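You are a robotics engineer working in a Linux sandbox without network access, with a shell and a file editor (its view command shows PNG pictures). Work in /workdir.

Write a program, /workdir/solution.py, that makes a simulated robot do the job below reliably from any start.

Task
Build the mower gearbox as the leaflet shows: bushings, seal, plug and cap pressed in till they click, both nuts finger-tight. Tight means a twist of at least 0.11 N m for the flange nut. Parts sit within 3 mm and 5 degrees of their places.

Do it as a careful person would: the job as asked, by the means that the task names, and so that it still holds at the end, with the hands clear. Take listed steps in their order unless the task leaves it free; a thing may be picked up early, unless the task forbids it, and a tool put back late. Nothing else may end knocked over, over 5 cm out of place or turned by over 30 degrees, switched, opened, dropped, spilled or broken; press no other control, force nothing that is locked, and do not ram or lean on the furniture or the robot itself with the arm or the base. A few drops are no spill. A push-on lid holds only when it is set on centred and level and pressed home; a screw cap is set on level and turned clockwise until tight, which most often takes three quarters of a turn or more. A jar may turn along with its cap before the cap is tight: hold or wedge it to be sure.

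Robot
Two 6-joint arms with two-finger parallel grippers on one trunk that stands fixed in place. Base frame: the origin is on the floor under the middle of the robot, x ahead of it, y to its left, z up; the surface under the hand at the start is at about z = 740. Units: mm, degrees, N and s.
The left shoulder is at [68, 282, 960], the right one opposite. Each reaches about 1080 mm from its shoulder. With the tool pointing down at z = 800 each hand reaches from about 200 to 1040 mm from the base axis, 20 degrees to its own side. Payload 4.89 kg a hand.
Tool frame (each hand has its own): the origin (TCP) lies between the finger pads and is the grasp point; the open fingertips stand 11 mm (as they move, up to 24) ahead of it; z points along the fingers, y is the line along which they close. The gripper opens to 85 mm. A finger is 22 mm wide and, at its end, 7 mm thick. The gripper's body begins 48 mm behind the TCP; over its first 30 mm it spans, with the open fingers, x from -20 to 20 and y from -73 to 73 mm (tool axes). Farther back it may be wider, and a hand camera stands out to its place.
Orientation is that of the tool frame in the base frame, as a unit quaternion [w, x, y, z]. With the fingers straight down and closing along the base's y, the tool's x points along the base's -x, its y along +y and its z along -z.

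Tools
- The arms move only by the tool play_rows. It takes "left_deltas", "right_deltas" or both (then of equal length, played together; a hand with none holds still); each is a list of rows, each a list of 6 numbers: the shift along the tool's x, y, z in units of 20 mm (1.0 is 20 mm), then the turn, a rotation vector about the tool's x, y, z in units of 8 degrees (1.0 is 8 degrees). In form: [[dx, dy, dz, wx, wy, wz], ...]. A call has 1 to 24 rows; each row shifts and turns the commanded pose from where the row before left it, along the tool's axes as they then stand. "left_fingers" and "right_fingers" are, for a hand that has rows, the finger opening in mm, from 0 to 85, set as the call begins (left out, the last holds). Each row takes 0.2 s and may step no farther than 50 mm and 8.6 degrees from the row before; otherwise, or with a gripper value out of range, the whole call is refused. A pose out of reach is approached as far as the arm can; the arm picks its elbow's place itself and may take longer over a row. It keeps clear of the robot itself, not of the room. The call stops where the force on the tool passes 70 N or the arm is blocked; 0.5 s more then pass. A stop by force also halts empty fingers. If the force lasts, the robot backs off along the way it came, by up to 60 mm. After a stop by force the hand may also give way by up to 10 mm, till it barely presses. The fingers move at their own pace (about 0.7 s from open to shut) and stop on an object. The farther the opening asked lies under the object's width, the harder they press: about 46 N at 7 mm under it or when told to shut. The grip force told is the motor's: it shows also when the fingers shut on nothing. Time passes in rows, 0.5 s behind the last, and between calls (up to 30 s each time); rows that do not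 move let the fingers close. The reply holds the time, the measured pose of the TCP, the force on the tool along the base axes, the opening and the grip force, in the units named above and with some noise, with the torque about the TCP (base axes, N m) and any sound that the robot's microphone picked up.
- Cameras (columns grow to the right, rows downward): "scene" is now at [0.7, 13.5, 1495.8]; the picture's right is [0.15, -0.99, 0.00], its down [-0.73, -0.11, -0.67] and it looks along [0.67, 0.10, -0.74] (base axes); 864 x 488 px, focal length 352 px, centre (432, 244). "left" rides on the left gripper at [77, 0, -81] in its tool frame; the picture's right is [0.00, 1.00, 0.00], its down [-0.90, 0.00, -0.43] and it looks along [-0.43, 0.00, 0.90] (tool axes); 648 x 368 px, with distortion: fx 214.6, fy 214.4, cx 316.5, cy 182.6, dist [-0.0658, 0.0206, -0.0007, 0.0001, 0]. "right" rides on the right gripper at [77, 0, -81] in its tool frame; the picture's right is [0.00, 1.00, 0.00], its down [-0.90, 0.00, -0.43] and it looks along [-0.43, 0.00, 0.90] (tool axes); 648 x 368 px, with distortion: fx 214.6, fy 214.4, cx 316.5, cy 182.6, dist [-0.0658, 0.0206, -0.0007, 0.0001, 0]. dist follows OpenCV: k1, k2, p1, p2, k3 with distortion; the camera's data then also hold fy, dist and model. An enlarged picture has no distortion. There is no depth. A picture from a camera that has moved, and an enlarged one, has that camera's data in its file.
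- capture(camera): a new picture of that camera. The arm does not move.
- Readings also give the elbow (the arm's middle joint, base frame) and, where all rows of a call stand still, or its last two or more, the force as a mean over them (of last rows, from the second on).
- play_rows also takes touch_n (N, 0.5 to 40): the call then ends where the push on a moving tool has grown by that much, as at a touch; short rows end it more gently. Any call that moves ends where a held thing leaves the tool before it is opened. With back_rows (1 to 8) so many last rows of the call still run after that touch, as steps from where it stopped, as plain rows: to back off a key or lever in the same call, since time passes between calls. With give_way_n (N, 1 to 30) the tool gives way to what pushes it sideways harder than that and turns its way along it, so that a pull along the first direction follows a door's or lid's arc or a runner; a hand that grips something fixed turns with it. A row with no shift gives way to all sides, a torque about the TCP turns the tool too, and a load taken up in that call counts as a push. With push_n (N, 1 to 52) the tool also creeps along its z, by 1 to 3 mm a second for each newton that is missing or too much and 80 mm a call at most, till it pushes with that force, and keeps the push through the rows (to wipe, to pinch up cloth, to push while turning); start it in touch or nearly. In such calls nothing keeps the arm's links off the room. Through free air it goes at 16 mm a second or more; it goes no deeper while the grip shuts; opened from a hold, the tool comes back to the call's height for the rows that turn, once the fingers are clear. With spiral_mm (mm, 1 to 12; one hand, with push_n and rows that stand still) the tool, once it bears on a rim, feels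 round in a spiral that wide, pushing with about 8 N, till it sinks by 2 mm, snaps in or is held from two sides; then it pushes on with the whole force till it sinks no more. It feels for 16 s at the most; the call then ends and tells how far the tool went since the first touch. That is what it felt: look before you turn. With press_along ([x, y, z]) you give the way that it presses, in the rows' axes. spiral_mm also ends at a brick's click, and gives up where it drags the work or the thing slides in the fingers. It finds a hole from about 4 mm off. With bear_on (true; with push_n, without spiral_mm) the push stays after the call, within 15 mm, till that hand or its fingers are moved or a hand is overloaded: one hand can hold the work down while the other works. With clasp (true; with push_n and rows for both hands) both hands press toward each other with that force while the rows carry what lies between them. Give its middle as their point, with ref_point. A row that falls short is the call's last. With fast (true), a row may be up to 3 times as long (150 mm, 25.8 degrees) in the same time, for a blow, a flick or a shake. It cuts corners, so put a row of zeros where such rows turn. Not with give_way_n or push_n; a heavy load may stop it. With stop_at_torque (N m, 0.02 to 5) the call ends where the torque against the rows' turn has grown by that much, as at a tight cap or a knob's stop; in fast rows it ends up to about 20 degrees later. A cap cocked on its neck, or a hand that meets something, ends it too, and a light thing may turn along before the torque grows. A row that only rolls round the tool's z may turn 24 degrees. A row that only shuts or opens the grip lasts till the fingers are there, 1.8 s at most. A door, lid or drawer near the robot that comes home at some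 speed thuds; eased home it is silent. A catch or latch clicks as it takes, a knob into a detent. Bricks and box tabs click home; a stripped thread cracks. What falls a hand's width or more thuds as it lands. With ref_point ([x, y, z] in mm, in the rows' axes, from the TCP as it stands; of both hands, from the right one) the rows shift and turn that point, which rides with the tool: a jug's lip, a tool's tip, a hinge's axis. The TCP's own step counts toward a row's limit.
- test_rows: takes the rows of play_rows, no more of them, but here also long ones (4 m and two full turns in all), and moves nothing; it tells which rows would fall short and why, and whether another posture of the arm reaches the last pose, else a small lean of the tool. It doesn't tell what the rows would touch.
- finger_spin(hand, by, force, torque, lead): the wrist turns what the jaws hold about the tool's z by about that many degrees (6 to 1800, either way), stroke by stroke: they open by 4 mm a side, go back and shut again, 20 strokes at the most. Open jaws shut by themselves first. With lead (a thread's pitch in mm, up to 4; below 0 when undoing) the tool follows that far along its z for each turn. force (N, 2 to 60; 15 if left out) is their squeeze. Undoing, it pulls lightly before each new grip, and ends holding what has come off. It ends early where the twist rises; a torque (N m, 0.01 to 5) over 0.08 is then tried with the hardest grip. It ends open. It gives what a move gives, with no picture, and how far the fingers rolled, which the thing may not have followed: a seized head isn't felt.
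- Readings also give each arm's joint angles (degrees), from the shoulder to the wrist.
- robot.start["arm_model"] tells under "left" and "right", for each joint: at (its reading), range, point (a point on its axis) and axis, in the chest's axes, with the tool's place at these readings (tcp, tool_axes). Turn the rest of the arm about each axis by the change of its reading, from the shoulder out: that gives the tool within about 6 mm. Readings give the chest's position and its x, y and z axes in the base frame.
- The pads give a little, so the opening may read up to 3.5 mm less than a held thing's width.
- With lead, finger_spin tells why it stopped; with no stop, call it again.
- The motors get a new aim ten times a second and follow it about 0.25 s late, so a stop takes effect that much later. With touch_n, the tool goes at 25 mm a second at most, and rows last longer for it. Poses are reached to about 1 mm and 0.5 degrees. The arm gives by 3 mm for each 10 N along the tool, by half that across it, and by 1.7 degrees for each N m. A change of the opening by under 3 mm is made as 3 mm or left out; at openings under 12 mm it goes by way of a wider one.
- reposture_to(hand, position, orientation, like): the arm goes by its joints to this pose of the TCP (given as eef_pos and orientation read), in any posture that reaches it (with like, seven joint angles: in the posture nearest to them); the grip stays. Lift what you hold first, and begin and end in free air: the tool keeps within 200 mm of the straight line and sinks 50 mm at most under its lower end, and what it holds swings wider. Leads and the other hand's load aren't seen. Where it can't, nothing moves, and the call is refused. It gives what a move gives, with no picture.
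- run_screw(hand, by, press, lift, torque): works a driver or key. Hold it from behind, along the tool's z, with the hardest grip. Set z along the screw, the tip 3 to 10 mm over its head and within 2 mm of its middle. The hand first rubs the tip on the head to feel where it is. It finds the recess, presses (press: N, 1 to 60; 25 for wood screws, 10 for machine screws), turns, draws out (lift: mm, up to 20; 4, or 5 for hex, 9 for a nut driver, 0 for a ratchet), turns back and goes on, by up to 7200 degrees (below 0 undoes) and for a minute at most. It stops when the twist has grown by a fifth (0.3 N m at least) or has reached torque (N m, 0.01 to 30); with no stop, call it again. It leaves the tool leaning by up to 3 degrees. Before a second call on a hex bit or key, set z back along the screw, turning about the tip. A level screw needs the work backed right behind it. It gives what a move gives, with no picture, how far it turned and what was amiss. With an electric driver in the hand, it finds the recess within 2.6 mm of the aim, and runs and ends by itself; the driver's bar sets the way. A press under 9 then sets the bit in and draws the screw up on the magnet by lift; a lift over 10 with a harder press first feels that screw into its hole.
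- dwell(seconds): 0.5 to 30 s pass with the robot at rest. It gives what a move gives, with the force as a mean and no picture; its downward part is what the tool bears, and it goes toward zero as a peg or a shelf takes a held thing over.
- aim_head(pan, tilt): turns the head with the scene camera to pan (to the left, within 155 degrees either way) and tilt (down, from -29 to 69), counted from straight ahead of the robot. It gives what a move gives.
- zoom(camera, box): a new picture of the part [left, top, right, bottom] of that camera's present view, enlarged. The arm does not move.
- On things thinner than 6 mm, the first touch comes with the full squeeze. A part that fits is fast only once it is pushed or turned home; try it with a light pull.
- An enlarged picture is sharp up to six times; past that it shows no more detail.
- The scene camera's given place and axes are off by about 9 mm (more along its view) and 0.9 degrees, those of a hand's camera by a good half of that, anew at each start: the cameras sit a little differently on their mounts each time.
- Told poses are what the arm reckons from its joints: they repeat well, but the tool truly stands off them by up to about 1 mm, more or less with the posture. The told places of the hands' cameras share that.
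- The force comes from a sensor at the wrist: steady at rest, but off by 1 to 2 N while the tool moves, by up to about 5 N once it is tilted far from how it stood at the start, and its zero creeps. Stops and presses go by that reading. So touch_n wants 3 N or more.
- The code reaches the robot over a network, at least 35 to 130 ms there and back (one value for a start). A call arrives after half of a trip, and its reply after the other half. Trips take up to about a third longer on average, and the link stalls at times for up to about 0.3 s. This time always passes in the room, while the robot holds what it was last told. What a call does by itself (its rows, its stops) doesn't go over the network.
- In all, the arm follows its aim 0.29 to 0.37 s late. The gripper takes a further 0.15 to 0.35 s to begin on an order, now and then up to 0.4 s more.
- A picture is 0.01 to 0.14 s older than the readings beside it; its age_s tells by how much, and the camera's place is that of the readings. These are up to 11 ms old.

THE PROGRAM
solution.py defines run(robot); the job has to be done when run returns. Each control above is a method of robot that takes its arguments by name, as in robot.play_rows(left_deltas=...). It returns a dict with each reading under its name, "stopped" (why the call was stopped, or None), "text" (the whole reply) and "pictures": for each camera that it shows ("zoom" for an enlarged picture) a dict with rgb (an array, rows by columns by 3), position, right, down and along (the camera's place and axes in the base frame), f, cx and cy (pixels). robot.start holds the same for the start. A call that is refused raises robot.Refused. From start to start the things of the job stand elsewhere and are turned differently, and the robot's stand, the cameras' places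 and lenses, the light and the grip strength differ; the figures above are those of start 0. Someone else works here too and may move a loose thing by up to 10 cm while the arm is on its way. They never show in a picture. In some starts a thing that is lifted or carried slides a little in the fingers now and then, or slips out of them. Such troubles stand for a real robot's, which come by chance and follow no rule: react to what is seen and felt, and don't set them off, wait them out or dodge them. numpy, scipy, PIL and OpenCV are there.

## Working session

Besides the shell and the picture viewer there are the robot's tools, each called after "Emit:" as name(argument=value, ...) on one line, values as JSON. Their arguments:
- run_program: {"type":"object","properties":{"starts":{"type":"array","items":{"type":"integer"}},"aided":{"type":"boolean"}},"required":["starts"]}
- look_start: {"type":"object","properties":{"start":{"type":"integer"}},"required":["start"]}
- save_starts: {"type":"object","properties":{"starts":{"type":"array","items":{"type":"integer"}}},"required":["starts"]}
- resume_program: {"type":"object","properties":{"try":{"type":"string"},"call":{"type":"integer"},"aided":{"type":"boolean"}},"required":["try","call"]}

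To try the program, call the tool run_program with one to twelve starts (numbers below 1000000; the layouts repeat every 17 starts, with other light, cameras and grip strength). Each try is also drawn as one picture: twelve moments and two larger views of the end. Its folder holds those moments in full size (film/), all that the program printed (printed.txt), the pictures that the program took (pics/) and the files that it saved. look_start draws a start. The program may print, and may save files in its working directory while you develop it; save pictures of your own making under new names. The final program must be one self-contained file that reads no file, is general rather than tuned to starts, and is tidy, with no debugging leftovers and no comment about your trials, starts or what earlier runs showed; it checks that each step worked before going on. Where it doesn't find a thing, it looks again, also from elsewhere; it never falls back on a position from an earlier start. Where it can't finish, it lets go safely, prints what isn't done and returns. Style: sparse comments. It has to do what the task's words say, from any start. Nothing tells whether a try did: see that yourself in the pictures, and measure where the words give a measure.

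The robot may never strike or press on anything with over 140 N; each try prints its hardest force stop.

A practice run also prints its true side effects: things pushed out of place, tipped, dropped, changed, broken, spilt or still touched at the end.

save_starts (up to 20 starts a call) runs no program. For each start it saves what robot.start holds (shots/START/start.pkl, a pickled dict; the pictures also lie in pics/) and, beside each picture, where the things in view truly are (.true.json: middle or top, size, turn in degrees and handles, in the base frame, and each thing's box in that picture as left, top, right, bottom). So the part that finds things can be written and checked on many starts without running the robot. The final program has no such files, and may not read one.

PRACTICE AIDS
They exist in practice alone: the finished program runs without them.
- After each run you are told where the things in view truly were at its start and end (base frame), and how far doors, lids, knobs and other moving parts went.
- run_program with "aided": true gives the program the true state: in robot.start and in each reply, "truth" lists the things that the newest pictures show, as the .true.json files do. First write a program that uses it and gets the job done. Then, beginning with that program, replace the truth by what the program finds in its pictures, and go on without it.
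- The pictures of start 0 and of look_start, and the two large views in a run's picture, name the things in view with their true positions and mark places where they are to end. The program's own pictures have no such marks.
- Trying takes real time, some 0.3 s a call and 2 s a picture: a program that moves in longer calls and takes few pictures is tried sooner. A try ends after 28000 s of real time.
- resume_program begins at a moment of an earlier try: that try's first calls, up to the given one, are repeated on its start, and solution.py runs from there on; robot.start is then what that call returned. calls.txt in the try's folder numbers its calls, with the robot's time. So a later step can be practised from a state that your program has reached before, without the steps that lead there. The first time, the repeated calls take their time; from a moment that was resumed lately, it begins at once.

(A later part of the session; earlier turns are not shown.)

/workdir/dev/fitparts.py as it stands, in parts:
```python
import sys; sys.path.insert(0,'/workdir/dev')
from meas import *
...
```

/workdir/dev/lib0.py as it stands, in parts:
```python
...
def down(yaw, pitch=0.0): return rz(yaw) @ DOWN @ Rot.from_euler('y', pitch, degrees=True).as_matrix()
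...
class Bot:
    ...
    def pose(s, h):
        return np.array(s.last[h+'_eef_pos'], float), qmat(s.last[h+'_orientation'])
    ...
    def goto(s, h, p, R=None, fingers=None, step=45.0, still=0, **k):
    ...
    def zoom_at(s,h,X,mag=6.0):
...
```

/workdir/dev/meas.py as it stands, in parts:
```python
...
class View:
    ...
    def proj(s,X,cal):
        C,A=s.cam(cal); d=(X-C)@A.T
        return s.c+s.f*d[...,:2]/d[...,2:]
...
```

View /tmp/m0.png

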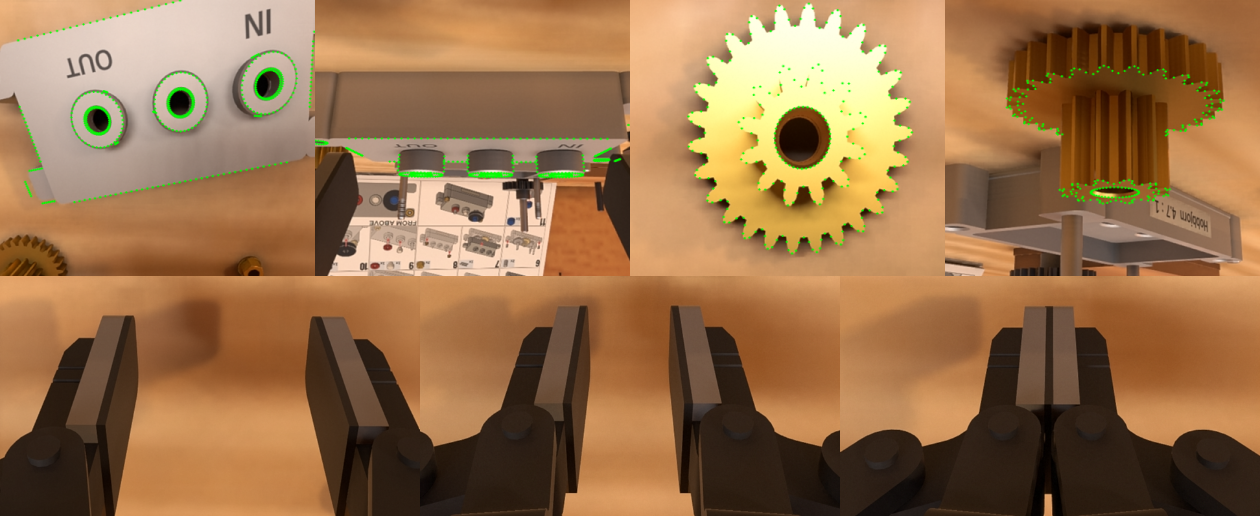

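```bash
cd /workdir; cat > /tmp/a.py <<'EOF'
import pickle, json, numpy as np
for s in range(17):
    d=pickle.load(open(f'shots/{s}/start.pkl','rb'))
    th={}
    for c in ['scene','left','right']:
        for t in json.load(open(f'shots/{s}/pics/000_{c}.true.json'))['things']:
            th[(t['name'],tuple(t['centre']))]=t
    D=lambda p:(np.hypot(p[0]-60,p[1]-420),np.hypot(p[0]-60,p[1]+420))
    c=[t for t in th.values() if t['name']=='gear case'][0]; a=np.radians(c['yaw']); u=np.array([np.cos(a),np.sin(a)]); v=np.array([-u[1],u[0]])
    ears=np.array([D(c['centre'][:2]+i*78*u+j*28*v) for i in(1,-1) for j in (1,-1)]).max(0)
    m=[np.round(np.array(d[h+'_eef_pos'])-d['pictures'][h]['position'],1) for h in('left','right')]
    print(s,'case ears',ears.round(),[(t['name'],round(min(D(t['centre'])))) for t in th.values() if min(D(t['centre']))>880],*m)
EOF
python3 /tmp/a.py
cat dev/lib0.py > solution.py; cat >> solution.py <<'EOF'
def run(robot):
    b=Bot(robot); out=[]
    b.goto('left',[600,300,1000],down(0)); b.goto('right',[600,-100,1020],down(90,-64))
    for yaw,ws in ((90,(85,28,14)),(0,(28,))):
        for w in ws:
            b.goto('left',[600,300,1000],down(yaw),fingers=w,still=5)
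            out.append((b.pose('left'),w,b.zoom_at('right',[600,300,1080],2.6)['pictures']['zoom']))
    pickle.dump(out,open('grip.pkl','wb'))
    b.goto('left',[600,600,1100]); b.goto('right',[450,-100,1000],down(0,-45))
    for yaw in (30,0,-45):
        b.goto('right',[450,-100,1000],down(yaw,-45)); robot.capture(camera='right')
EOF
```

```text
0 case ears [603. 922.] [] [ 75.5  -0.7 -81.5] [ 75.6   0.4 -81.1]
1 case ears [ 826. 1014.] [('input shaft', 898), ('output gear', 901), ('oil seal', 946)] [ 77.5  -1.  -81.6] [ 77.   -0.7 -81.2]
2 case ears [966. 958.] [('gear case', 890), ('bronze bushing', 900), ('bronze bushing', 937)] [ 78.   -0.3 -81.5] [ 77.7  -0.8 -81.1]
3 case ears [716. 831.] [('dowel pin', 927)] [ 78.5  -0.3 -81.7] [ 77.6  -1.2 -80.9]
4 case ears [846. 803.] [('dowel pin', 909)] [ 77.9  -1.3 -81.9] [ 76.5  -1.5 -81.5]
5 case ears [800. 860.] [] [ 76.2  -1.2 -81.8] [ 75.5  -0.2 -81.1]
6 case ears [541. 737.] [] [ 76.9   1.1 -81.7] [ 77.8   0.7 -81.2]
7 case ears [735. 835.] [] [ 76.   -1.4 -81.8] [ 75.6  -0.3 -80.9]
8 case ears [ 914. 1101.] [('input shaft', 938), ('gear cover', 953), ('bronze bushing', 955)] [ 76.5   0.8 -81.8] [ 77.5   0.9 -81. ]
9 case ears [868. 784.] [] [ 77.1  -1.3 -81.6] [ 76.3  -0.5 -81.1]
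10 case ears [ 988. 1029.] [('gear case', 951), ('input shaft', 1016), ('idler shaft', 889), ('drive pulley', 903), ('flange nut', 920)] [ 77.8   1.1 -81.3] [ 77.9   0.  -81.1]
11 case ears [650. 757.] [] [ 77.6  -1.1 -81.2] [ 76.   -0.3 -81. ]
12 case ears [779. 880.] [('output gear', 952), ('dowel pin', 920), ('gear cover', 886), ('bronze bushing', 957), ('bronze bushing', 932), ('flange nut', 894)] [ 75.8   0.2 -81.1] [ 76.1   0.8 -81.1]
13 case ears [677. 741.] [] [ 76.   -1.  -81.8] [ 76.   -0.1 -81.2]
14 case ears [893. 974.] [('oil seal', 897), ('vent plug', 929)] [ 78.1  -1.6 -81. ] [ 76.1  -1.  -81.3]
15 case ears [801. 703.] [('bronze bushing', 895)] [ 78.5   0.5 -81.8] [ 77.9  -0.5 -81.3]
16 case ears [769. 831.] [] [ 78.9   0.1 -81.7] [ 77.7  -0.7 -81.2]
```

Emit:
run_program(starts=[5])

```text
start 5: the program ran to its end; ended at 29 s after 18 calls; force stops 0; side effects: none; picture: runs/007_start5/film.png
truly, at the start (base frame, mm): gear case middle [695.0, 50.0, 775.0], turned -90.0 degrees; input shaft middle [657.0, 339.0, 786.0], turned -38.0 degrees; idler shaft middle [825.0, 265.0, 773.0], turned -90.0 degrees; cluster gear middle [616.0, -88.0, 756.0], turned -162.0 degrees; output gear middle [781.0, 129.0, 784.0], turned 178.0 degrees; dowel pin middle [817.0, 394.0, 750.0], turned 171.0 degrees; dowel pin middle [674.0, 168.0, 750.0], turned -67.0 degrees; gear cover middle [503.0, 14.0, 762.0], turned -79.0 degrees; drive pulley middle [573.0, 177.0, 747.0], turned 168.0 degrees; bronze bushing middle [876.0, 96.0, 746.0], turned 54.0 degrees; bronze bushing middle [780.0, 18.0, 746.0], turned -168.0 degrees; bronze bushing middle [544.0, 387.0, 746.0], turned -39.0 degrees; flange nut middle [615.0, 82.0, 746.0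], turned 50.0 degrees; flange nut middle [790.0, -163.0, 746.0], turned 18.0 degrees; oil seal middle [760.0, -315.0, 744.0], turned 148.0 degrees; vent plug middle [463.0, -219.0, 749.0], turned -122.0 degrees
truly, at the end (base frame, mm): gear case middle [695.0, 50.0, 775.0], turned -90.0 degrees; input shaft middle [657.0, 339.0, 786.0], turned -38.0 degrees; idler shaft middle [825.0, 265.0, 773.0], turned -90.0 degrees; cluster gear middle [616.0, -88.0, 756.0], turned -162.0 degrees; output gear middle [781.0, 129.0, 784.0], turned 178.0 degrees; dowel pin middle [817.0, 394.0, 750.0], turned 171.0 degrees; dowel pin middle [674.0, 168.0, 750.0], turned -67.0 degrees; gear cover middle [503.0, 14.0, 762.0], turned -79.0 degrees; drive pulley middle [573.0, 177.0, 747.0], turned 168.0 degrees; bronze bushing middle [876.0, 96.0, 746.0], turned 54.0 degrees; bronze bushing middle [780.0, 18.0, 746.0], turned -168.0 degrees; bronze bushing middle [544.0, 387.0, 746.0], turned -39.0 degrees; flange nut middle [615.0, 82.0, 746.0], turned 50.0 degrees; flange nut middle [790.0, -163.0, 746.0], turned 18.0 degrees; oil seal middle [760.0, -315.0, 744.0], turned 148.0 degrees; vent plug middle [463.0, -219.0, 749.0], turned -122.0 degrees
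```

```bash
cd /workdir; cat > /tmp/a.py <<'EOF'
import sys,glob; sys.path.insert(0,'/workdir/dev')
from meas import *
G=pickle.load(open(sorted(glob.glob('runs/*/grip.pkl'))[-1],'rb')); out=[]
for k,((p,R),w,pic) in enumerate(G):
    v=View(pic); s=2.4; a,b=np.meshgrid(np.arange(-85,115 if k==3 else 85,1/s),np.arange(-190,35,1/s))
    q=v.proj(p+a[...,None]*R[:,0 if k==3 else 1]+b[...,None]*R[:,2],np.zeros(6)).astype('f4')
    im=cv2.remap(v.rgb,q[...,0],q[...,1],cv2.INTER_CUBIC)[...,::-1]; im=(255*(im/255)**.6).astype('u1')
    for z in range(-180,35,20):
        y=int((z+190)*s); im[y,::6]=(0,255,0); cv2.putText(im,str(z),(0,y),0,0.4,(0,255,0))
    for x in range(-80,115 if k==3 else 85,20):
        X=int((x+85)*s); im[::6,X]=(0,255,0); cv2.putText(im,str(x),(X-8,12),0,0.4,(0,255,0))
    out.append(im)
cv2.imwrite('/tmp/m0.png',np.hstack(out))
EOF
python3 /tmp/a.py
```

```text
(no output)
```

View /tmp/m0.png

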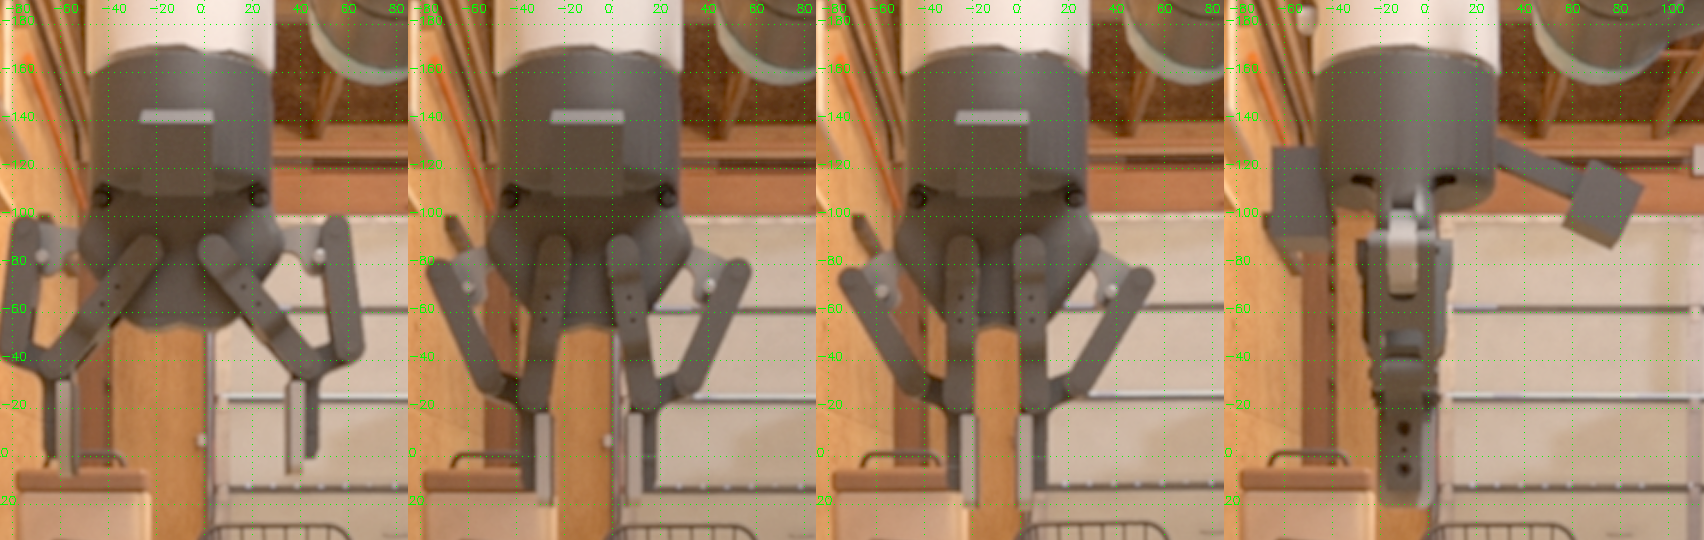

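```bash
cd /workdir; ls; ls dev runs shots/0; cat dev/lib0.py; cat dev/meas.py
```

```text
dev
pics
runs
shots
solution.py
start0
dev:
fitcase.py
fitparts.py
lib0.py
meas.py
mos.py

runs:
001_start0
003_start0
004_start5
004_start7
005_start1
005_start2
005_start3
005_start4
005_start6
005_start8
006_start5
006_start7
007_start5

shots/0:
pics
start.pkl
import numpy as np, cv2, time, pickle
from scipy.spatial.transform import Rotation as Rot

DOWN = np.diag([-1.0, 1.0, -1.0])
def rz(a): return Rot.from_euler('z', a, degrees=True).as_matrix()
def down(yaw, pitch=0.0): return rz(yaw) @ DOWN @ Rot.from_euler('y', pitch, degrees=True).as_matrix()
def qmat(q): return Rot.from_quat([q[1], q[2], q[3], q[0]]).as_matrix()

class Bot:
    def __init__(s, robot):
        s.r = robot; s.last = robot.start; s.log=[]
    def call(s, name, **k):
        t=time.time()
        r = getattr(s.r, name)(**k)
        if 'left_eef_pos' in r: s.last = r
        s.dt=time.time()-t
        return r
    def pose(s, h):
        return np.array(s.last[h+'_eef_pos'], float), qmat(s.last[h+'_orientation'])
    def rows(s, p0, R0, p1, R1, step=45.0, turn=8.0):
        rv = Rot.from_matrix(R0.T @ R1).as_rotvec(degrees=True)
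        n = int(max(1, np.ceil(np.linalg.norm(p1-p0)/step), np.ceil(np.linalg.norm(rv)/turn)))
        out=[]; R=R0; dR=Rot.from_rotvec(rv/n, degrees=True).as_matrix()
        for i in range(n):
            out.append([*(R.T@(p1-p0)/n/20), *(rv/n/8)]); R=R@dR
        return [[float(x) for x in r] for r in out]
    def goto(s, h, p, R=None, fingers=None, step=45.0, still=0, **k):
        p0,R0 = s.pose(h)
        rows = s.rows(p0,R0,np.array(p,float),R0 if R is None else R, step)+[[0.0]*6]*still
        while rows:
            a={h+'_deltas':rows[:24]}; rows=rows[24:]
            if fingers is not None: a[h+'_fingers']=fingers
            r=s.call('play_rows', **a, **k)
            if r['stopped']: break
        return r
    def show(s,h,tag=''):
        r=s.last
        p,R=s.pose(h)
        print(tag,'t',r['time'],p,np.round(Rot.from_matrix(R@DOWN.T).as_euler('xyz',degrees=True),2),'F',r[h+'_ft_force'],'M',r[h+'_moment'],'w',r[h+'_gripper_width'],r[h+'_grip_force'],'stop',r['stopped'],'dt %.1f'%s.dt, list(r.get('pictures',{}).keys()))
    def zoom_at(s,h,X,mag=6.0):
        p,R=s.pose(h)
        c=p+R@np.array([77,0,-81.]); A=R@np.array([-0.4314,0,0.9021]); Rr=R[:,1]; D=np.cross(A,Rr)
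        d=np.array(X)-c; x=d@Rr/(d@A); y=d@D/(d@A); r2=x*x+y*y; k=1-0.0658*r2+0.0206*r2*r2
        u=316.5+214.6*x*k; v=182.6+214.4*y*k
        w=324/mag; hh=184/mag
        u=np.clip(u,w,648-w); v=np.clip(v,hh,368-hh)
        return s.call('zoom',camera=h,box=[float(u-w),float(v-hh),float(u+w),float(v+hh)])
import numpy as np, cv2, pickle
from scipy.spatial.transform import Rotation as Rot
from scipy.optimize import least_squares
np.set_printoptions(suppress=True,precision=2,linewidth=200)
def rz(a): return Rot.from_euler('z', a, degrees=True).as_matrix()
class View:
    def __init__(s,p):
        s.rgb=p['rgb']; s.img=cv2.GaussianBlur(np.log(p['rgb'].astype('f4')+12),(0,0),0.9)
        s.C=np.array(p['position'],float); A=np.array([p['right'],p['down'],p['along']],float)
        U,_,Vt=np.linalg.svd(A); s.A=U@Vt; s.f,s.c=p['f'],np.array([p['cx'],p['cy']])
    def cam(s,cal):
        return s.C+cal[:3]@s.A, Rot.from_rotvec(cal[3:6],degrees=True).as_matrix().T@s.A
    def proj(s,X,cal):
        C,A=s.cam(cal); d=(X-C)@A.T
        return s.c+s.f*d[...,:2]/d[...,2:]
    def edges(s,uv,n,rad):
        t=np.arange(-rad-1,rad+1.01,0.5); tg=np.c_[-n[:,1],n[:,0]]; prof=0
        for k in (-2,0,2):
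            q=(uv[:,None]+t[None,:,None]*n[:,None]+k*tg[:,None]).astype('f4')
            prof=prof+cv2.remap(s.img,q[...,0],q[...,1],cv2.INTER_LINEAR,borderMode=cv2.BORDER_REPLICATE)/3
        g=np.linalg.norm(prof[:,2:]-prof[:,:-2],axis=2); t=t[1:-1]
        pk=(g[:,1:-1]>=g[:,2:])&(g[:,1:-1]>=g[:,:-2])
        sc=pk*np.minimum(g[:,1:-1],0.06)*np.exp(-0.5*(t[1:-1]/(0.7*rad))**2)
        i=sc.argmax(1)+1; r=np.arange(len(i)); a,b,c=g[r,i-1],g[r,i],g[r,i+1]
        off=t[i]+0.25*(a-c)/np.minimum(a-2*b+c,-1e-6)
        return off,np.where(sc.max(1)>0,b,0)
def circ(x,y,z,r,n=40):
    a=np.arange(n)*2*np.pi/n; c,s=np.cos(a),np.sin(a)
    return np.c_[x+r*c,y+r*s,np.full(n,z),-s,c,0*a]
def line(a,b,n=20):
    a,b=np.array(a,float),np.array(b,float); t=(np.arange(n)[:,None]+.5)/n
    return np.c_[a+t*(b-a),np.tile((b-a)/np.linalg.norm(b-a),(n,1))]
def side(x,y,r,z0,z1,eye,n=10):
    d=eye[:2]-[x,y]; L=np.linalg.norm(d); a=np.arctan2(d[1],d[0]); b=np.arccos(min(r/L,1))
    return np.vstack([line([x+r*np.cos(a+k*b),y+r*np.sin(a+k*b),z0],[x+r*np.cos(a+k*b),y+r*np.sin(a+k*b),z1],n) for k in (1,-1)])
def visible(P,eye,solid):
    d=eye-P; d/=np.linalg.norm(d,axis=1)[:,None]; t=np.r_[np.arange(0.6,12,0.6),np.arange(12,110,1.5)]
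    return ~solid(P[:,None]+t[None,:,None]*d[:,None]).any(1)
def bundle(views,model,solid,D,free,pose_of,cal_of,rads=(20,12,8,5,3,2.5,2),prior={},verbose=True):
    """D dict of params; model(D,eye)->Nx6 ; pose_of(D,i)->(p,R); cal_of(D,i)->6"""
    for rad in rads:
        obs=[]
        for i,v in enumerate(views):
            p,R=pose_of(D,i); cal=cal_of(D,i); eye=(v.cam(cal)[0]-p)@R
            E=model(D,eye,i); X=E[:,:3]@R.T+p; uv=v.proj(X,cal); t=v.proj(X+0.1*E[:,3:]@R.T,cal)-uv
            t/=np.linalg.norm(t,axis=1)[:,None]+1e-9; n=np.c_[t[:,1],-t[:,0]]
            H,W=v.img.shape[:2]
            m=visible(E[:,:3],eye,lambda Q:solid(D,Q))&(uv[:,0]>4)&(uv[:,0]<W-4)&(uv[:,1]>4)&(uv[:,1]<H-4)
            idx=np.flatnonzero(m)
            if not len(idx): obs.append(None); continue
            off,g=v.edges(uv[idx],n[idx],rad); k=g>0.008; idx=idx[k]
            obs.append((eye,idx,uv[idx]+off[k,None]*n[idx],n[idx],np.minimum(g[k]/0.04,1)))
        def res(x,split=False):
            E2=dict(D); E2.update(zip(free,x)); out=[]
            for i,(v,o) in enumerate(zip(views,obs)):
                if o is None: continue
                p,R=pose_of(E2,i); uv=v.proj(model(E2,o[0],i)[o[1],:3]@R.T+p,cal_of(E2,i))
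                out.append(((uv-o[2])*o[3]).sum(1)*o[4])
            if split: return out
            return np.r_[np.concatenate(out),[(E2[k]-m)/s*0.3 for k,(m,s) in prior.items()]]
        r=least_squares(res,[D[k] for k in free],loss='cauchy',f_scale=max(rad/4,0.5),diff_step=None,max_nfev=8)
        D.update(zip(free,r.x))
        if verbose: print(rad,'mad',np.median(np.abs(r.fun)).round(3),len(r.fun))
    return D
def draw(v,E,p,R,cal,solid=None,sc=1):
    eye=(v.cam(cal)[0]-p)@R; im=cv2.resize(v.rgb[...,::-1],None,fx=sc,fy=sc,interpolation=cv2.INTER_CUBIC)
    if solid: E=E[visible(E[:,:3],eye,solid)]
    for q in v.proj(E[:,:3]@R.T+p,cal):
        if np.abs(q).max()<3000: cv2.circle(im,tuple((((q+.5)*sc-.5)*16).astype(int).tolist()),14,(0,255,0),-1,cv2.LINE_AA,4)
    return im
```

View /workdir/start0/pics/000_scene.png

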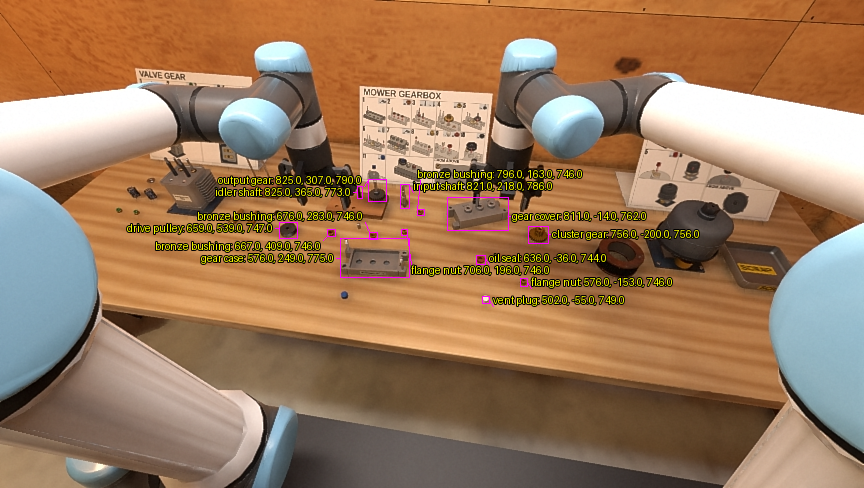

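```bash
cd /workdir; cat dev/fitcase.py; cat dev/fitparts.py; ls runs/007_start5 runs/007_start5/pics runs/001_start0/pics runs/003_start0/pics; ls shots/0/pics; cat shots/0/pics/*scene*.true.json | head -60
```

```text
import sys; sys.path.insert(0,'/workdir/dev')
from meas import *
run,x0,y0,yaw=sys.argv[1],*map(float,sys.argv[2:5])
V=pickle.load(open(run+'/views.pkl','rb'))
keep=[i for i in range(30) if i//3 not in (6,)]
views=[View(V[i][1]) for i in keep]; grp=[i//3 for i in keep]
def model(D,eye,i=0):
    L,Wd,H,F,w=D['L'],D['W'],D['H'],D['F'],D['wall']; E=[]
    for s in (1,-1):
        E+=[line([-60,s*Wd,H],[60,s*Wd,H],40),line([-58,s*(Wd-w),H],[58,s*(Wd-w),H],40),line([s*L,-14,H],[s*L,14,H],12),line([s*(L-w),-28,H],[s*(L-w),28,H],20)]
        E+=[line([-58,s*(Wd-w),F],[58,s*(Wd-w),F],30),line([s*(L-w),-28,F],[s*(L-w),28,F],16)]
        E+=[circ(s*D['eu'],s*D['ev'],H,D['rd'],30),side(-s*D['eu'],s*D['ev'],D['rs'],H+4,50,eye),circ(-s*D['eu'],s*D['ev'],D['sz'],D['rt'],20)]
        for t in (1,-1):
            E+=[line([s*D['eL'],t*D['ev']-5,H],[s*D['eL'],t*D['ev']+5,H],8),line([s*D['eu']-5,t*D['eW'],H],[s*D['eu']+5,t*D['eW'],H],8),line([s*D['eu']-5,t*D['eI'],H],[s*D['eu']+5,t*D['eI'],H],8)]
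    for k in range(3): E+=[circ(D['h0']+(k-1)*D['pitch'],0,F,D['rh'])]
    return np.vstack(E)
def solid(D,Q):
    u,v,z=np.abs(Q[...,0]),np.abs(Q[...,1]),Q[...,2]; L,Wd,H,F,w=D['L'],D['W'],D['H'],D['F'],D['wall']
    body=(u<L-.1)&(v<Wd-.1)&(z<H-.1)&((u>L-w+.1)|(v>Wd-w+.1))
    ear=(u>L-1)&(u<D['eL']-.1)&(v>D['eI']+.1)&(v<Wd-.1)&(z<H-.1)
    stud=(np.hypot(u-D['eu'],v-D['ev'])<D['rs']-.2)&(Q[...,0]*Q[...,1]<0)&(z<D['sz']-1)
    return body|ear|stud
D=dict(L=69,W=38,H=22,F=11,wall=5,eu=78,ev=28,rd=6,rs=3.8,sz=71,rt=2.8,eL=87.5,eW=38,eI=18,h0=-7,pitch=38,rh=8.7,x=x0,y=y0,z=740,yaw=yaw,**{f'c{k}':0. for k in range(6)})
pose=lambda D,i:(np.array([D['x'],D['y'],D['z']]),rz(D['yaw']))
cal=lambda D,i:np.array([D[f'c{k}'] for k in range(6)])
C=[f'c{k}' for k in range(6)]
pr={**{f'c{k}':(0,3 if k<3 else .4) for k in range(6)}}
w=[v for v in views if v.f<600]
bundle(w,model,solid,D,C+['x','y','yaw'],pose,cal,rads=(16,16,12,8,6),prior=pr)
G=[k for k in D if k not in C and k!='z']
bundle(w,model,solid,D,C+G,pose,cal,rads=(6,5,4,3),prior=pr)
bundle(views,model,solid,D,C+G,pose,cal,rads=(6,4,3,2.5),prior=pr)
print({k:round(float(v),2) for k,v in D.items()})
for g in sorted(set(grp)):
    D2=dict(D); bundle([v for v,h in zip(views,grp) if h==g],model,solid,D2,['x','y','z','yaw'],pose,cal,rads=(4,3,2.5),verbose=False)
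    print(g,np.array([D2[k]-D[k] for k in ['x','y','z','yaw']]))
ims=[draw(views[i],model(D,(views[i].cam(cal(D,0))[0]-pose(D,0)[0])@pose(D,0)[1]),*pose(D,0),cal(D,0),lambda Q:solid(D,Q))[:372] for i in (1,2,10,14,19,26)]
cv2.imwrite('/tmp/m0.png',np.vstack([np.hstack(ims[k:k+2]) for k in (0,2,4)]))
import sys; sys.path.insert(0,'/workdir/dev')
from meas import *
CAL={5:np.array([-3.19,1.62,-0.75,-0.08,0.04,-0.28]),7:np.array([1.01,4.86,-6.07,0.72,-0.35,0.19])}
def poly(pts,z,n=4): return np.vstack([line([*pts[i],z],[*pts[(i+1)%len(pts)],z],n) for i in range(len(pts))])
def hexa(af,z,ph=0): a=np.radians(np.arange(6)*60+ph); return poly(np.c_[np.cos(a),np.sin(a)]*af/3**.5,z,6)
def gear(n,rt,wt,rm,wm,rr,wr,z,ph):
    pts=[]
    for k in range(n):
        R=rz(ph+k*360/n)[:2,:2]; pts+=[R@p for p in ([rr,-wr],[rm,-wm],[rt,-wt],[rt,wt],[rm,wm],[rr,wr])]
    return poly(pts,z,1)
def cyl(Q,r,z0,z1,ri=-1,x=0): 
    d=np.hypot(Q[...,0]-x,Q[...,1]); return (d<r-.1)&(d>ri+.1)&(Q[...,2]>z0+.1)&(Q[...,2]<z1-.1)
M={}
M['bronze bushing']=(dict(H=12,ro=11,rt=10.5,zc=11.5,zf=8,rb=7.7,ri=6.2,rj=5.2,zj=11),
 lambda D,e,i:np.vstack([circ(0,0,D['H'],D['rt']),circ(0,0,D['zc'],D['ro']),circ(0,0,D['zf'],D['ro']),circ(0,0,D['H'],D['ri']),circ(0,0,D['zj'],D['rj']),side(0,0,D['rb'],1,8,e),side(0,0,D['ro'],8.2,11,e,4)]),
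 lambda D,Q:cyl(Q,D['ro'],D['zf'],D['zc'],D['rj'])|cyl(Q,D['rb'],0,D['zf']+1,D['rj']))
M['oil seal']=(dict(H=8,ro=12,rt=11.4,zc=7.4,zf=.6,ri=6.2,rj=5.2,zj=7),
 lambda D,e,i:np.vstack([circ(0,0,D['H'],D['rt']),circ(0,0,D['zc'],D['ro']),circ(0,0,D['zf'],D['ro']),circ(0,0,D['H'],D['ri']),circ(0,0,D['zj'],D['rj']),side(0,0,D['ro'],1,7,e,6)]),
 lambda D,Q:cyl(Q,D['ro'],0,D['zc'],D['rj']))
M['vent plug']=(dict(H=18,ro=8,rt=6.5,zc=16.5,zf=8,rb=5),
 lambda D,e,i:np.vstack([circ(0,0,D['H'],D['rt']),circ(0,0,D['zc'],D['ro']),circ(0,0,D['zf'],D['ro']),side(0,0,D['rb'],1,7,e),side(0,0,D['ro'],9,16,e,8)]),
 lambda D,Q:cyl(Q,D['ro'],D['zf'],D['zc'])|cyl(Q,D['rb'],0,9))
M['push cap']=(dict(H=13,ro=9,rt=7,zc=11,zf=.3),
 lambda D,e,i:np.vstack([circ(0,0,D['H'],D['rt']),circ(0,0,D['zc'],D['ro']),circ(0,0,D['zf'],D['ro']),side(0,0,D['ro'],1,9,e,8)]),
 lambda D,Q:cyl(Q,D['ro'],0,D['zc']))
M['dowel pin']=(dict(H=21,ro=5,rt=3.7,zc=19.7),
 lambda D,e,i:np.vstack([circ(0,0,D['H'],D['rt']),circ(0,0,D['zc'],D['ro']),side(0,0,D['ro'],2,18,e,14)]),
 lambda D,Q:cyl(Q,D['ro'],0,D['zc']))
M['idler shaft']=(dict(H=61,ro=5,rt=3.9,zc=60,zr=18,rr=5.6),
 lambda D,e,i:np.vstack([circ(0,0,D['H'],D['rt']),circ(0,0,D['zc'],D['ro']),side(0,0,D['ro'],22,58,e,20),circ(0,0,D['zr'],D['rr'])]),
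 lambda D,Q:cyl(Q,D['ro'],0,D['zc']))
M['flange nut']=(dict(H=12,af=13,ri=4.3,ro=8.8,zf=1.8,ph=0),
 lambda D,e,i:np.vstack([hexa(D['af'],D['H'],D['ph']),circ(0,0,D['H'],D['ri']),circ(0,0,D['zf'],D['ro'])]),
 lambda D,Q:cyl(Q,6.9,0,D['H'],D['ri']))
M['drive pulley']=(dict(H=15,ro=24,zc=14,zf=1,af=10.3,aj=8.5,zj=14,ph=0),
 lambda D,e,i:np.vstack([circ(0,0,D['H'],D['ro'],70),circ(0,0,D['zf'],D['ro'],70),hexa(D['af'],D['H'],D['ph']),hexa(D['aj'],D['zj'],D['ph'])]),
 lambda D,Q:cyl(Q,D['ro'],D['zc']-.5,D['H'],6)|cyl(Q,15,0,14,5))
M['cluster gear']=(dict(H=32,Z=10,RT=27.5,WT=.6,WM=1.3,RR=23.3,WR=1.7,rt=13.5,wt=.6,wm=1.3,rr=9.4,wr=1.4,ph=0,ph2=0,ri=5.9),
 lambda D,e,i:np.vstack([gear(26,D['RT'],D['WT'],26,D['WM'],D['RR'],D['WR'],D['Z'],D['ph']),gear(12,D['rt'],D['wt'],12,D['wm'],D['rr'],D['wr'],D['H'],D['ph2']),circ(0,0,D['H'],D['ri'])]),
 lambda D,Q:cyl(Q,12.5,0,D['H'])|cyl(Q,24,0,D['Z']))
M['output gear']=(dict(H=87.7,Z=34,RT=27.5,WT=.6,WM=1.3,RR=23.3,WR=1.7,ph=0,rt=3.7,ro=5,zc=86.2,rh=9.4,zh=45.6,rh2=8.6,zh2=46.5),
 lambda D,e,i:np.vstack([gear(26,D['RT'],D['WT'],26,D['WM'],D['RR'],D['WR'],D['Z'],D['ph']),circ(0,0,D['H'],D['rt']),circ(0,0,D['zc'],D['ro']),side(0,0,D['ro'],48,84,e,20),side(0,0,D['rh'],35,45,e),circ(0,0,D['zh'],D['rh']),circ(0,0,D['zh2'],D['rh2'])]),
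 lambda D,Q:cyl(Q,5,0,D['zc'])|cyl(Q,D['rh'],12,D['zh'])|cyl(Q,24,23,D['Z']))
M['input shaft']=(dict(H=91.2,Z=22.7,rt=13.5,wt=.6,wm=1.3,rr=9.4,wr=1.4,ph=0,r0=2.1,r1=3,z1=90.3,af=8,zh=79.5,ph2=0,r2=5,r3=7.5,z3=45.7,z2=65),
 lambda D,e,i:np.vstack([gear(12,D['rt'],D['wt'],12,D['wm'],D['rr'],D['wr'],D['Z'],D['ph']),circ(0,0,D['H'],D['r0'],20),circ(0,0,D['z1'],D['r1'],20),side(0,0,D['r1'],82,90,e),hexa(D['af'],D['zh'],D['ph2']),side(0,0,D['r2'],48,64,e),side(0,0,D['r3'],24,45,e),circ(0,0,D['z3'],D['r3']),circ(0,0,D['z2'],D['r2'])]),
 lambda D,Q:cyl(Q,3,0,D['z1'])|cyl(Q,4,0,D['zh'])|cyl(Q,5,0,65)|cyl(Q,7.5,12,D['z3'])|cyl(Q,10,12,D['Z']))
def cover(D,e,i):
    E=[]; H=D['H']
    for s in (1,-1):
        E+=[line([-60,s*D['W'],H],[60,s*D['W'],H],40),line([s*D['L'],-14,H],[s*D['L'],14,H],16),circ(-s*D['eu'],s*D['ev'],H,D['rs'],24)]
        E+=[line([-s*87.5,s*23,H],[-s*87.5,s*33,H],8),line([s*87.5,s*23,D['E']],[s*87.5,s*33,D['E']],8),line([s*73,s*38,D['E']],[s*83,s*38,D['E']],8),line([s*73,s*18,D['E']],[s*83,s*18,D['E']],8)]
    for k in range(3): x=-45+38*k; E+=[circ(x,0,D['B'],D['rb']),circ(x,0,D['B'],D['ri']),circ(x,0,D['zj'],D['rj']),side(x,0,D['ro'],H+1,D['B']-1,e,5)]
    return np.vstack(E)
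M['gear cover']=(dict(H=35,W=38,L=69,eu=78,ev=28,rs=4.4,E=21,B=45,rb=11.3,ro=12,ri=6.2,rj=5.3,zj=44),cover,
 lambda D,Q:((np.abs(Q[...,0])<68.8)&(np.abs(Q[...,1])<37.8)&(Q[...,2]<D['H']-.2))|cyl(Q,12,0,D['B']-.7,5.3,-45)|cyl(Q,12,0,D['B']-.7,5.3,-7)|cyl(Q,12,0,D['B']-.7,5.3,31))
def score(v,E,p,R,cal):
    eye=(v.cam(cal)[0]-p)@R; X=E[:,:3]@R.T+p; uv=v.proj(X,cal); t=v.proj(X+.1*E[:,3:]@R.T,cal)-uv; t/=np.linalg.norm(t,axis=1)[:,None]; n=np.c_[t[:,1],-t[:,0]]
    f=lambda q:cv2.remap(v.img,q[None,:,0].astype('f4'),q[None,:,1].astype('f4'),1,borderMode=1)[0]
    return np.minimum(np.linalg.norm(f(uv+2*n)-f(uv-2*n),axis=1),.3).mean()
ims=[]
for s in (5,7):
  P=pickle.load(open(f'runs/006_start{s}/parts.pkl','rb'))
  for n,d in P.items():
    if len(sys.argv)>1 and not any(a in n for a in sys.argv[1:]): continue
    D,model,solid=M[n]; D=dict(D); G=list(D); V=[View(p) for p in d['v']]; c=d['t']['centre']; cal=CAL[s]
    D.update(x=c[0]+.9,y=c[1]+.9,yaw=d['t']['yaw'] if 'cover' in n else 0)
    for i in range(len(V)): D[f'dx{i}']=D[f'dy{i}']=0.
    pose=lambda D,i:(np.array([D['x']+D[f'dx{i}'],D['y']+D[f'dy{i}'],740.]),rz(D['yaw']))
    eye=np.array([0,0,200.]); 
    for rep in range(2):
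        E=model(D,eye,0); R=rz(D['yaw']); g=np.arange(-.5,.6,.25)
        _,D['x'],D['y']=max((score(V[0],E,np.array([D['x']+a,D['y']+b,740]),R,cal),D['x']+a,D['y']+b) for a in g for b in g)
        for k in ('ph','ph2'):
            if k in D: D[k]=max(np.arange(0,60,.7),key=lambda a:sum(score(v,model({**D,k:a},eye,0),pose(D,0)[0],R,cal) for v in V[:2]))
    X=[f'd{a}{i}' for a in 'xy' for i in range(1,len(V))]; pr={k:(0,.03) for k in X}; pr.update({k:(D[k],.5) for k in G})
    B=['x','y']+(['yaw'] if 'cover' in n else [])
    bundle(V,model,solid,D,B+X,pose,lambda D,i:cal,rads=(6,4),prior={k:pr[k] for k in X},verbose=False)
    bundle(V,model,solid,D,B+X+G,pose,lambda D,i:cal,rads=(5,4,3,2.5),prior=pr,verbose=False)
    print(n,d['t']['yaw'],{k:round(float(v),2) for k,v in D.items()})
    for i in (0,2):
        p,R=pose(D,i); im=draw(V[i],model(D,(V[i].cam(cal)[0]-p)@R,i),p,R,cal,lambda Q:solid(D,Q)); ims.append(cv2.resize(im[:368,114:534],(315,276),interpolation=cv2.INTER_AREA))
while len(ims)%6: ims.append(ims[0]*0)
cv2.imwrite('/tmp/m0.png',np.vstack([np.hstack(ims[k:k+6]) for k in range(0,len(ims),6)]))
runs/001_start0/pics:
000_left.json
000_left.png
000_right.json
000_right.png
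000_scene.json
000_scene.png
001_zoom.json
001_zoom.png
002_zoom.json
002_zoom.png
003_zoom.json
003_zoom.png
004_zoom.json
004_zoom.png
005_zoom.json
005_zoom.png
006_zoom.json
006_zoom.png
007_zoom.json
007_zoom.png
008_zoom.json
008_zoom.png

runs/003_start0/pics:
000_left.json
000_left.png
000_right.json
000_right.png
000_scene.json
000_scene.png
004_left.json
004_left.png
005_zoom.json
005_zoom.png
006_zoom.json
006_zoom.png
007_zoom.json
007_zoom.png
008_zoom.json
008_zoom.png
013_zoom.json
013_zoom.png
018_zoom.json
018_zoom.png
022_zoom.json
022_zoom.png
027_zoom.json
027_zoom.png
032_zoom.json
032_zoom.png
036_zoom.json
036_zoom.png
041_zoom.json
041_zoom.png
046_zoom.json
046_zoom.png
052_zoom.json
052_zoom.png
056_zoom.json
056_zoom.png
061_zoom.json
061_zoom.png
066_zoom.json
066_zoom.png

runs/007_start5:
calls.txt
film
film.png
grip.pkl
pics
printed.txt
solution.py

runs/007_start5/pics:
000_left.json
000_left.png
000_right.json
000_right.png
000_scene.json
000_scene.png
005_zoom.json
005_zoom.png
008_zoom.json
008_zoom.png
010_zoom.json
010_zoom.png
013_zoom.json
013_zoom.png
018_right.json
018_right.png
020_right.json
020_right.png
023_right.json
023_right.png
000_left.json
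000_left.png
000_left.true.json
000_right.json
000_right.png
000_right.true.json
000_scene.json
000_scene.png
000_scene.true.json
{"time_s": 0.0, "things": [{"name": "gear case", "centre": [576.0, 249.0, 775.0], "size": [175.0, 76.0, 71.0], "yaw": -85.0, "tilt": 0, "foot_top_z": [740.0, 811.0], "box": [340, 238, 409, 277]}, {"name": "input shaft", "centre": [821.0, 218.0, 786.0], "size": [27.0, 27.0, 91.0], "yaw": -161.0, "tilt": 0, "foot_top_z": [740.0, 831.0], "box": [400, 184, 409, 208]}, {"name": "idler shaft", "centre": [825.0, 365.0, 773.0], "size": [10.0, 10.0, 55.0], "yaw": -90.0, "tilt": 0, "foot_top_z": [746.0, 801.0], "box": [357, 186, 362, 198]}, {"name": "cluster gear", "centre": [756.0, -200.0, 756.0], "size": [55.0, 55.0, 32.0], "yaw": 165.0, "tilt": 0, "foot_top_z": [740.0, 772.0], "box": [528, 226, 548, 243]}, {"name": "output gear", "centre": [825.0, 307.0, 790.0], "size": [55.0, 55.0, 88.0], "yaw": -90.0, "tilt": 0, "foot_top_z": [746.0, 834.0], "box": [368, 179, 386, 201]}, {"name": "dowel pin", "centre": [826.0, 525.0, 750.0], "size": [10.0, 10.0, 21.0], "yaw": 39.0, "tilt": 0, "foot_top_z": [740.0, 761.0]}, {"name": "dowel pin", "centre": [705.0, 334.0, 750.0], "size": [10.0, 10.0, 21.0], "yaw": -40.0, "tilt": 0, "foot_top_z": [740.0, 761.0]}, {"name": "gear cover", "centre": [811.0, -14.0, 762.0], "size": [175.0, 76.0, 45.0], "yaw": 115.0, "tilt": 0, "foot_top_z": [740.0, 785.0], "box": [447, 197, 508, 230]}, {"name": "drive pulley", "centre": [659.0, 539.0, 747.0], "size": [48.0, 48.0, 15.0], "yaw": -35.0, "tilt": 0, "foot_top_z": [740.0, 755.0], "box": [279, 222, 297, 238]}, {"name": "bronze bushing", "centre": [676.0, 283.0, 746.0], "size": [22.0, 22.0, 12.0], "yaw": 116.0, "tilt": 0, "foot_top_z": [740.0, 752.0], "box": [369, 232, 377, 239]}, {"name":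 "bronze bushing", "centre": [796.0, 163.0, 746.0], "size": [22.0, 22.0, 12.0], "yaw": -30.0, "tilt": 0, "foot_top_z": [740.0, 752.0], "box": [417, 209, 424, 215]}, {"name": "bronze bushing", "centre": [667.0, 409.0, 746.0], "size": [22.0, 22.0, 12.0], "yaw": -155.0, "tilt": 0, "foot_top_z": [740.0, 752.0], "box": [327, 229, 335, 236]}, {"name": "flange nut", "centre": [706.0, 196.0, 746.0], "size": [18.0, 18.0, 12.0], "yaw": -11.0, "tilt": 0, "foot_top_z": [740.0, 752.0], "box": [401, 229, 407, 235]}, {"name": "flange nut", "centre": [576.0, -153.0, 746.0], "size": [18.0, 18.0, 12.0], "yaw": 65.0, "tilt": 0, "foot_top_z": [740.0, 752.0], "box": [520, 278, 527, 286]}, {"name": "oil seal", "centre": [636.0, -36.0, 744.0], "size": [24.0, 24.0, 8.0], "yaw": -114.0, "tilt": 0, "foot_top_z": [740.0, 748.0], "box": [476, 255, 485, 264]}, {"name": "vent plug", "centre": [502.0, -55.0, 749.0], "size": [16.0, 16.0, 18.0], "yaw": 111.0, "tilt": 0, "foot_top_z": [740.0, 758.0], "box": [482, 296, 489, 303]}]}
```

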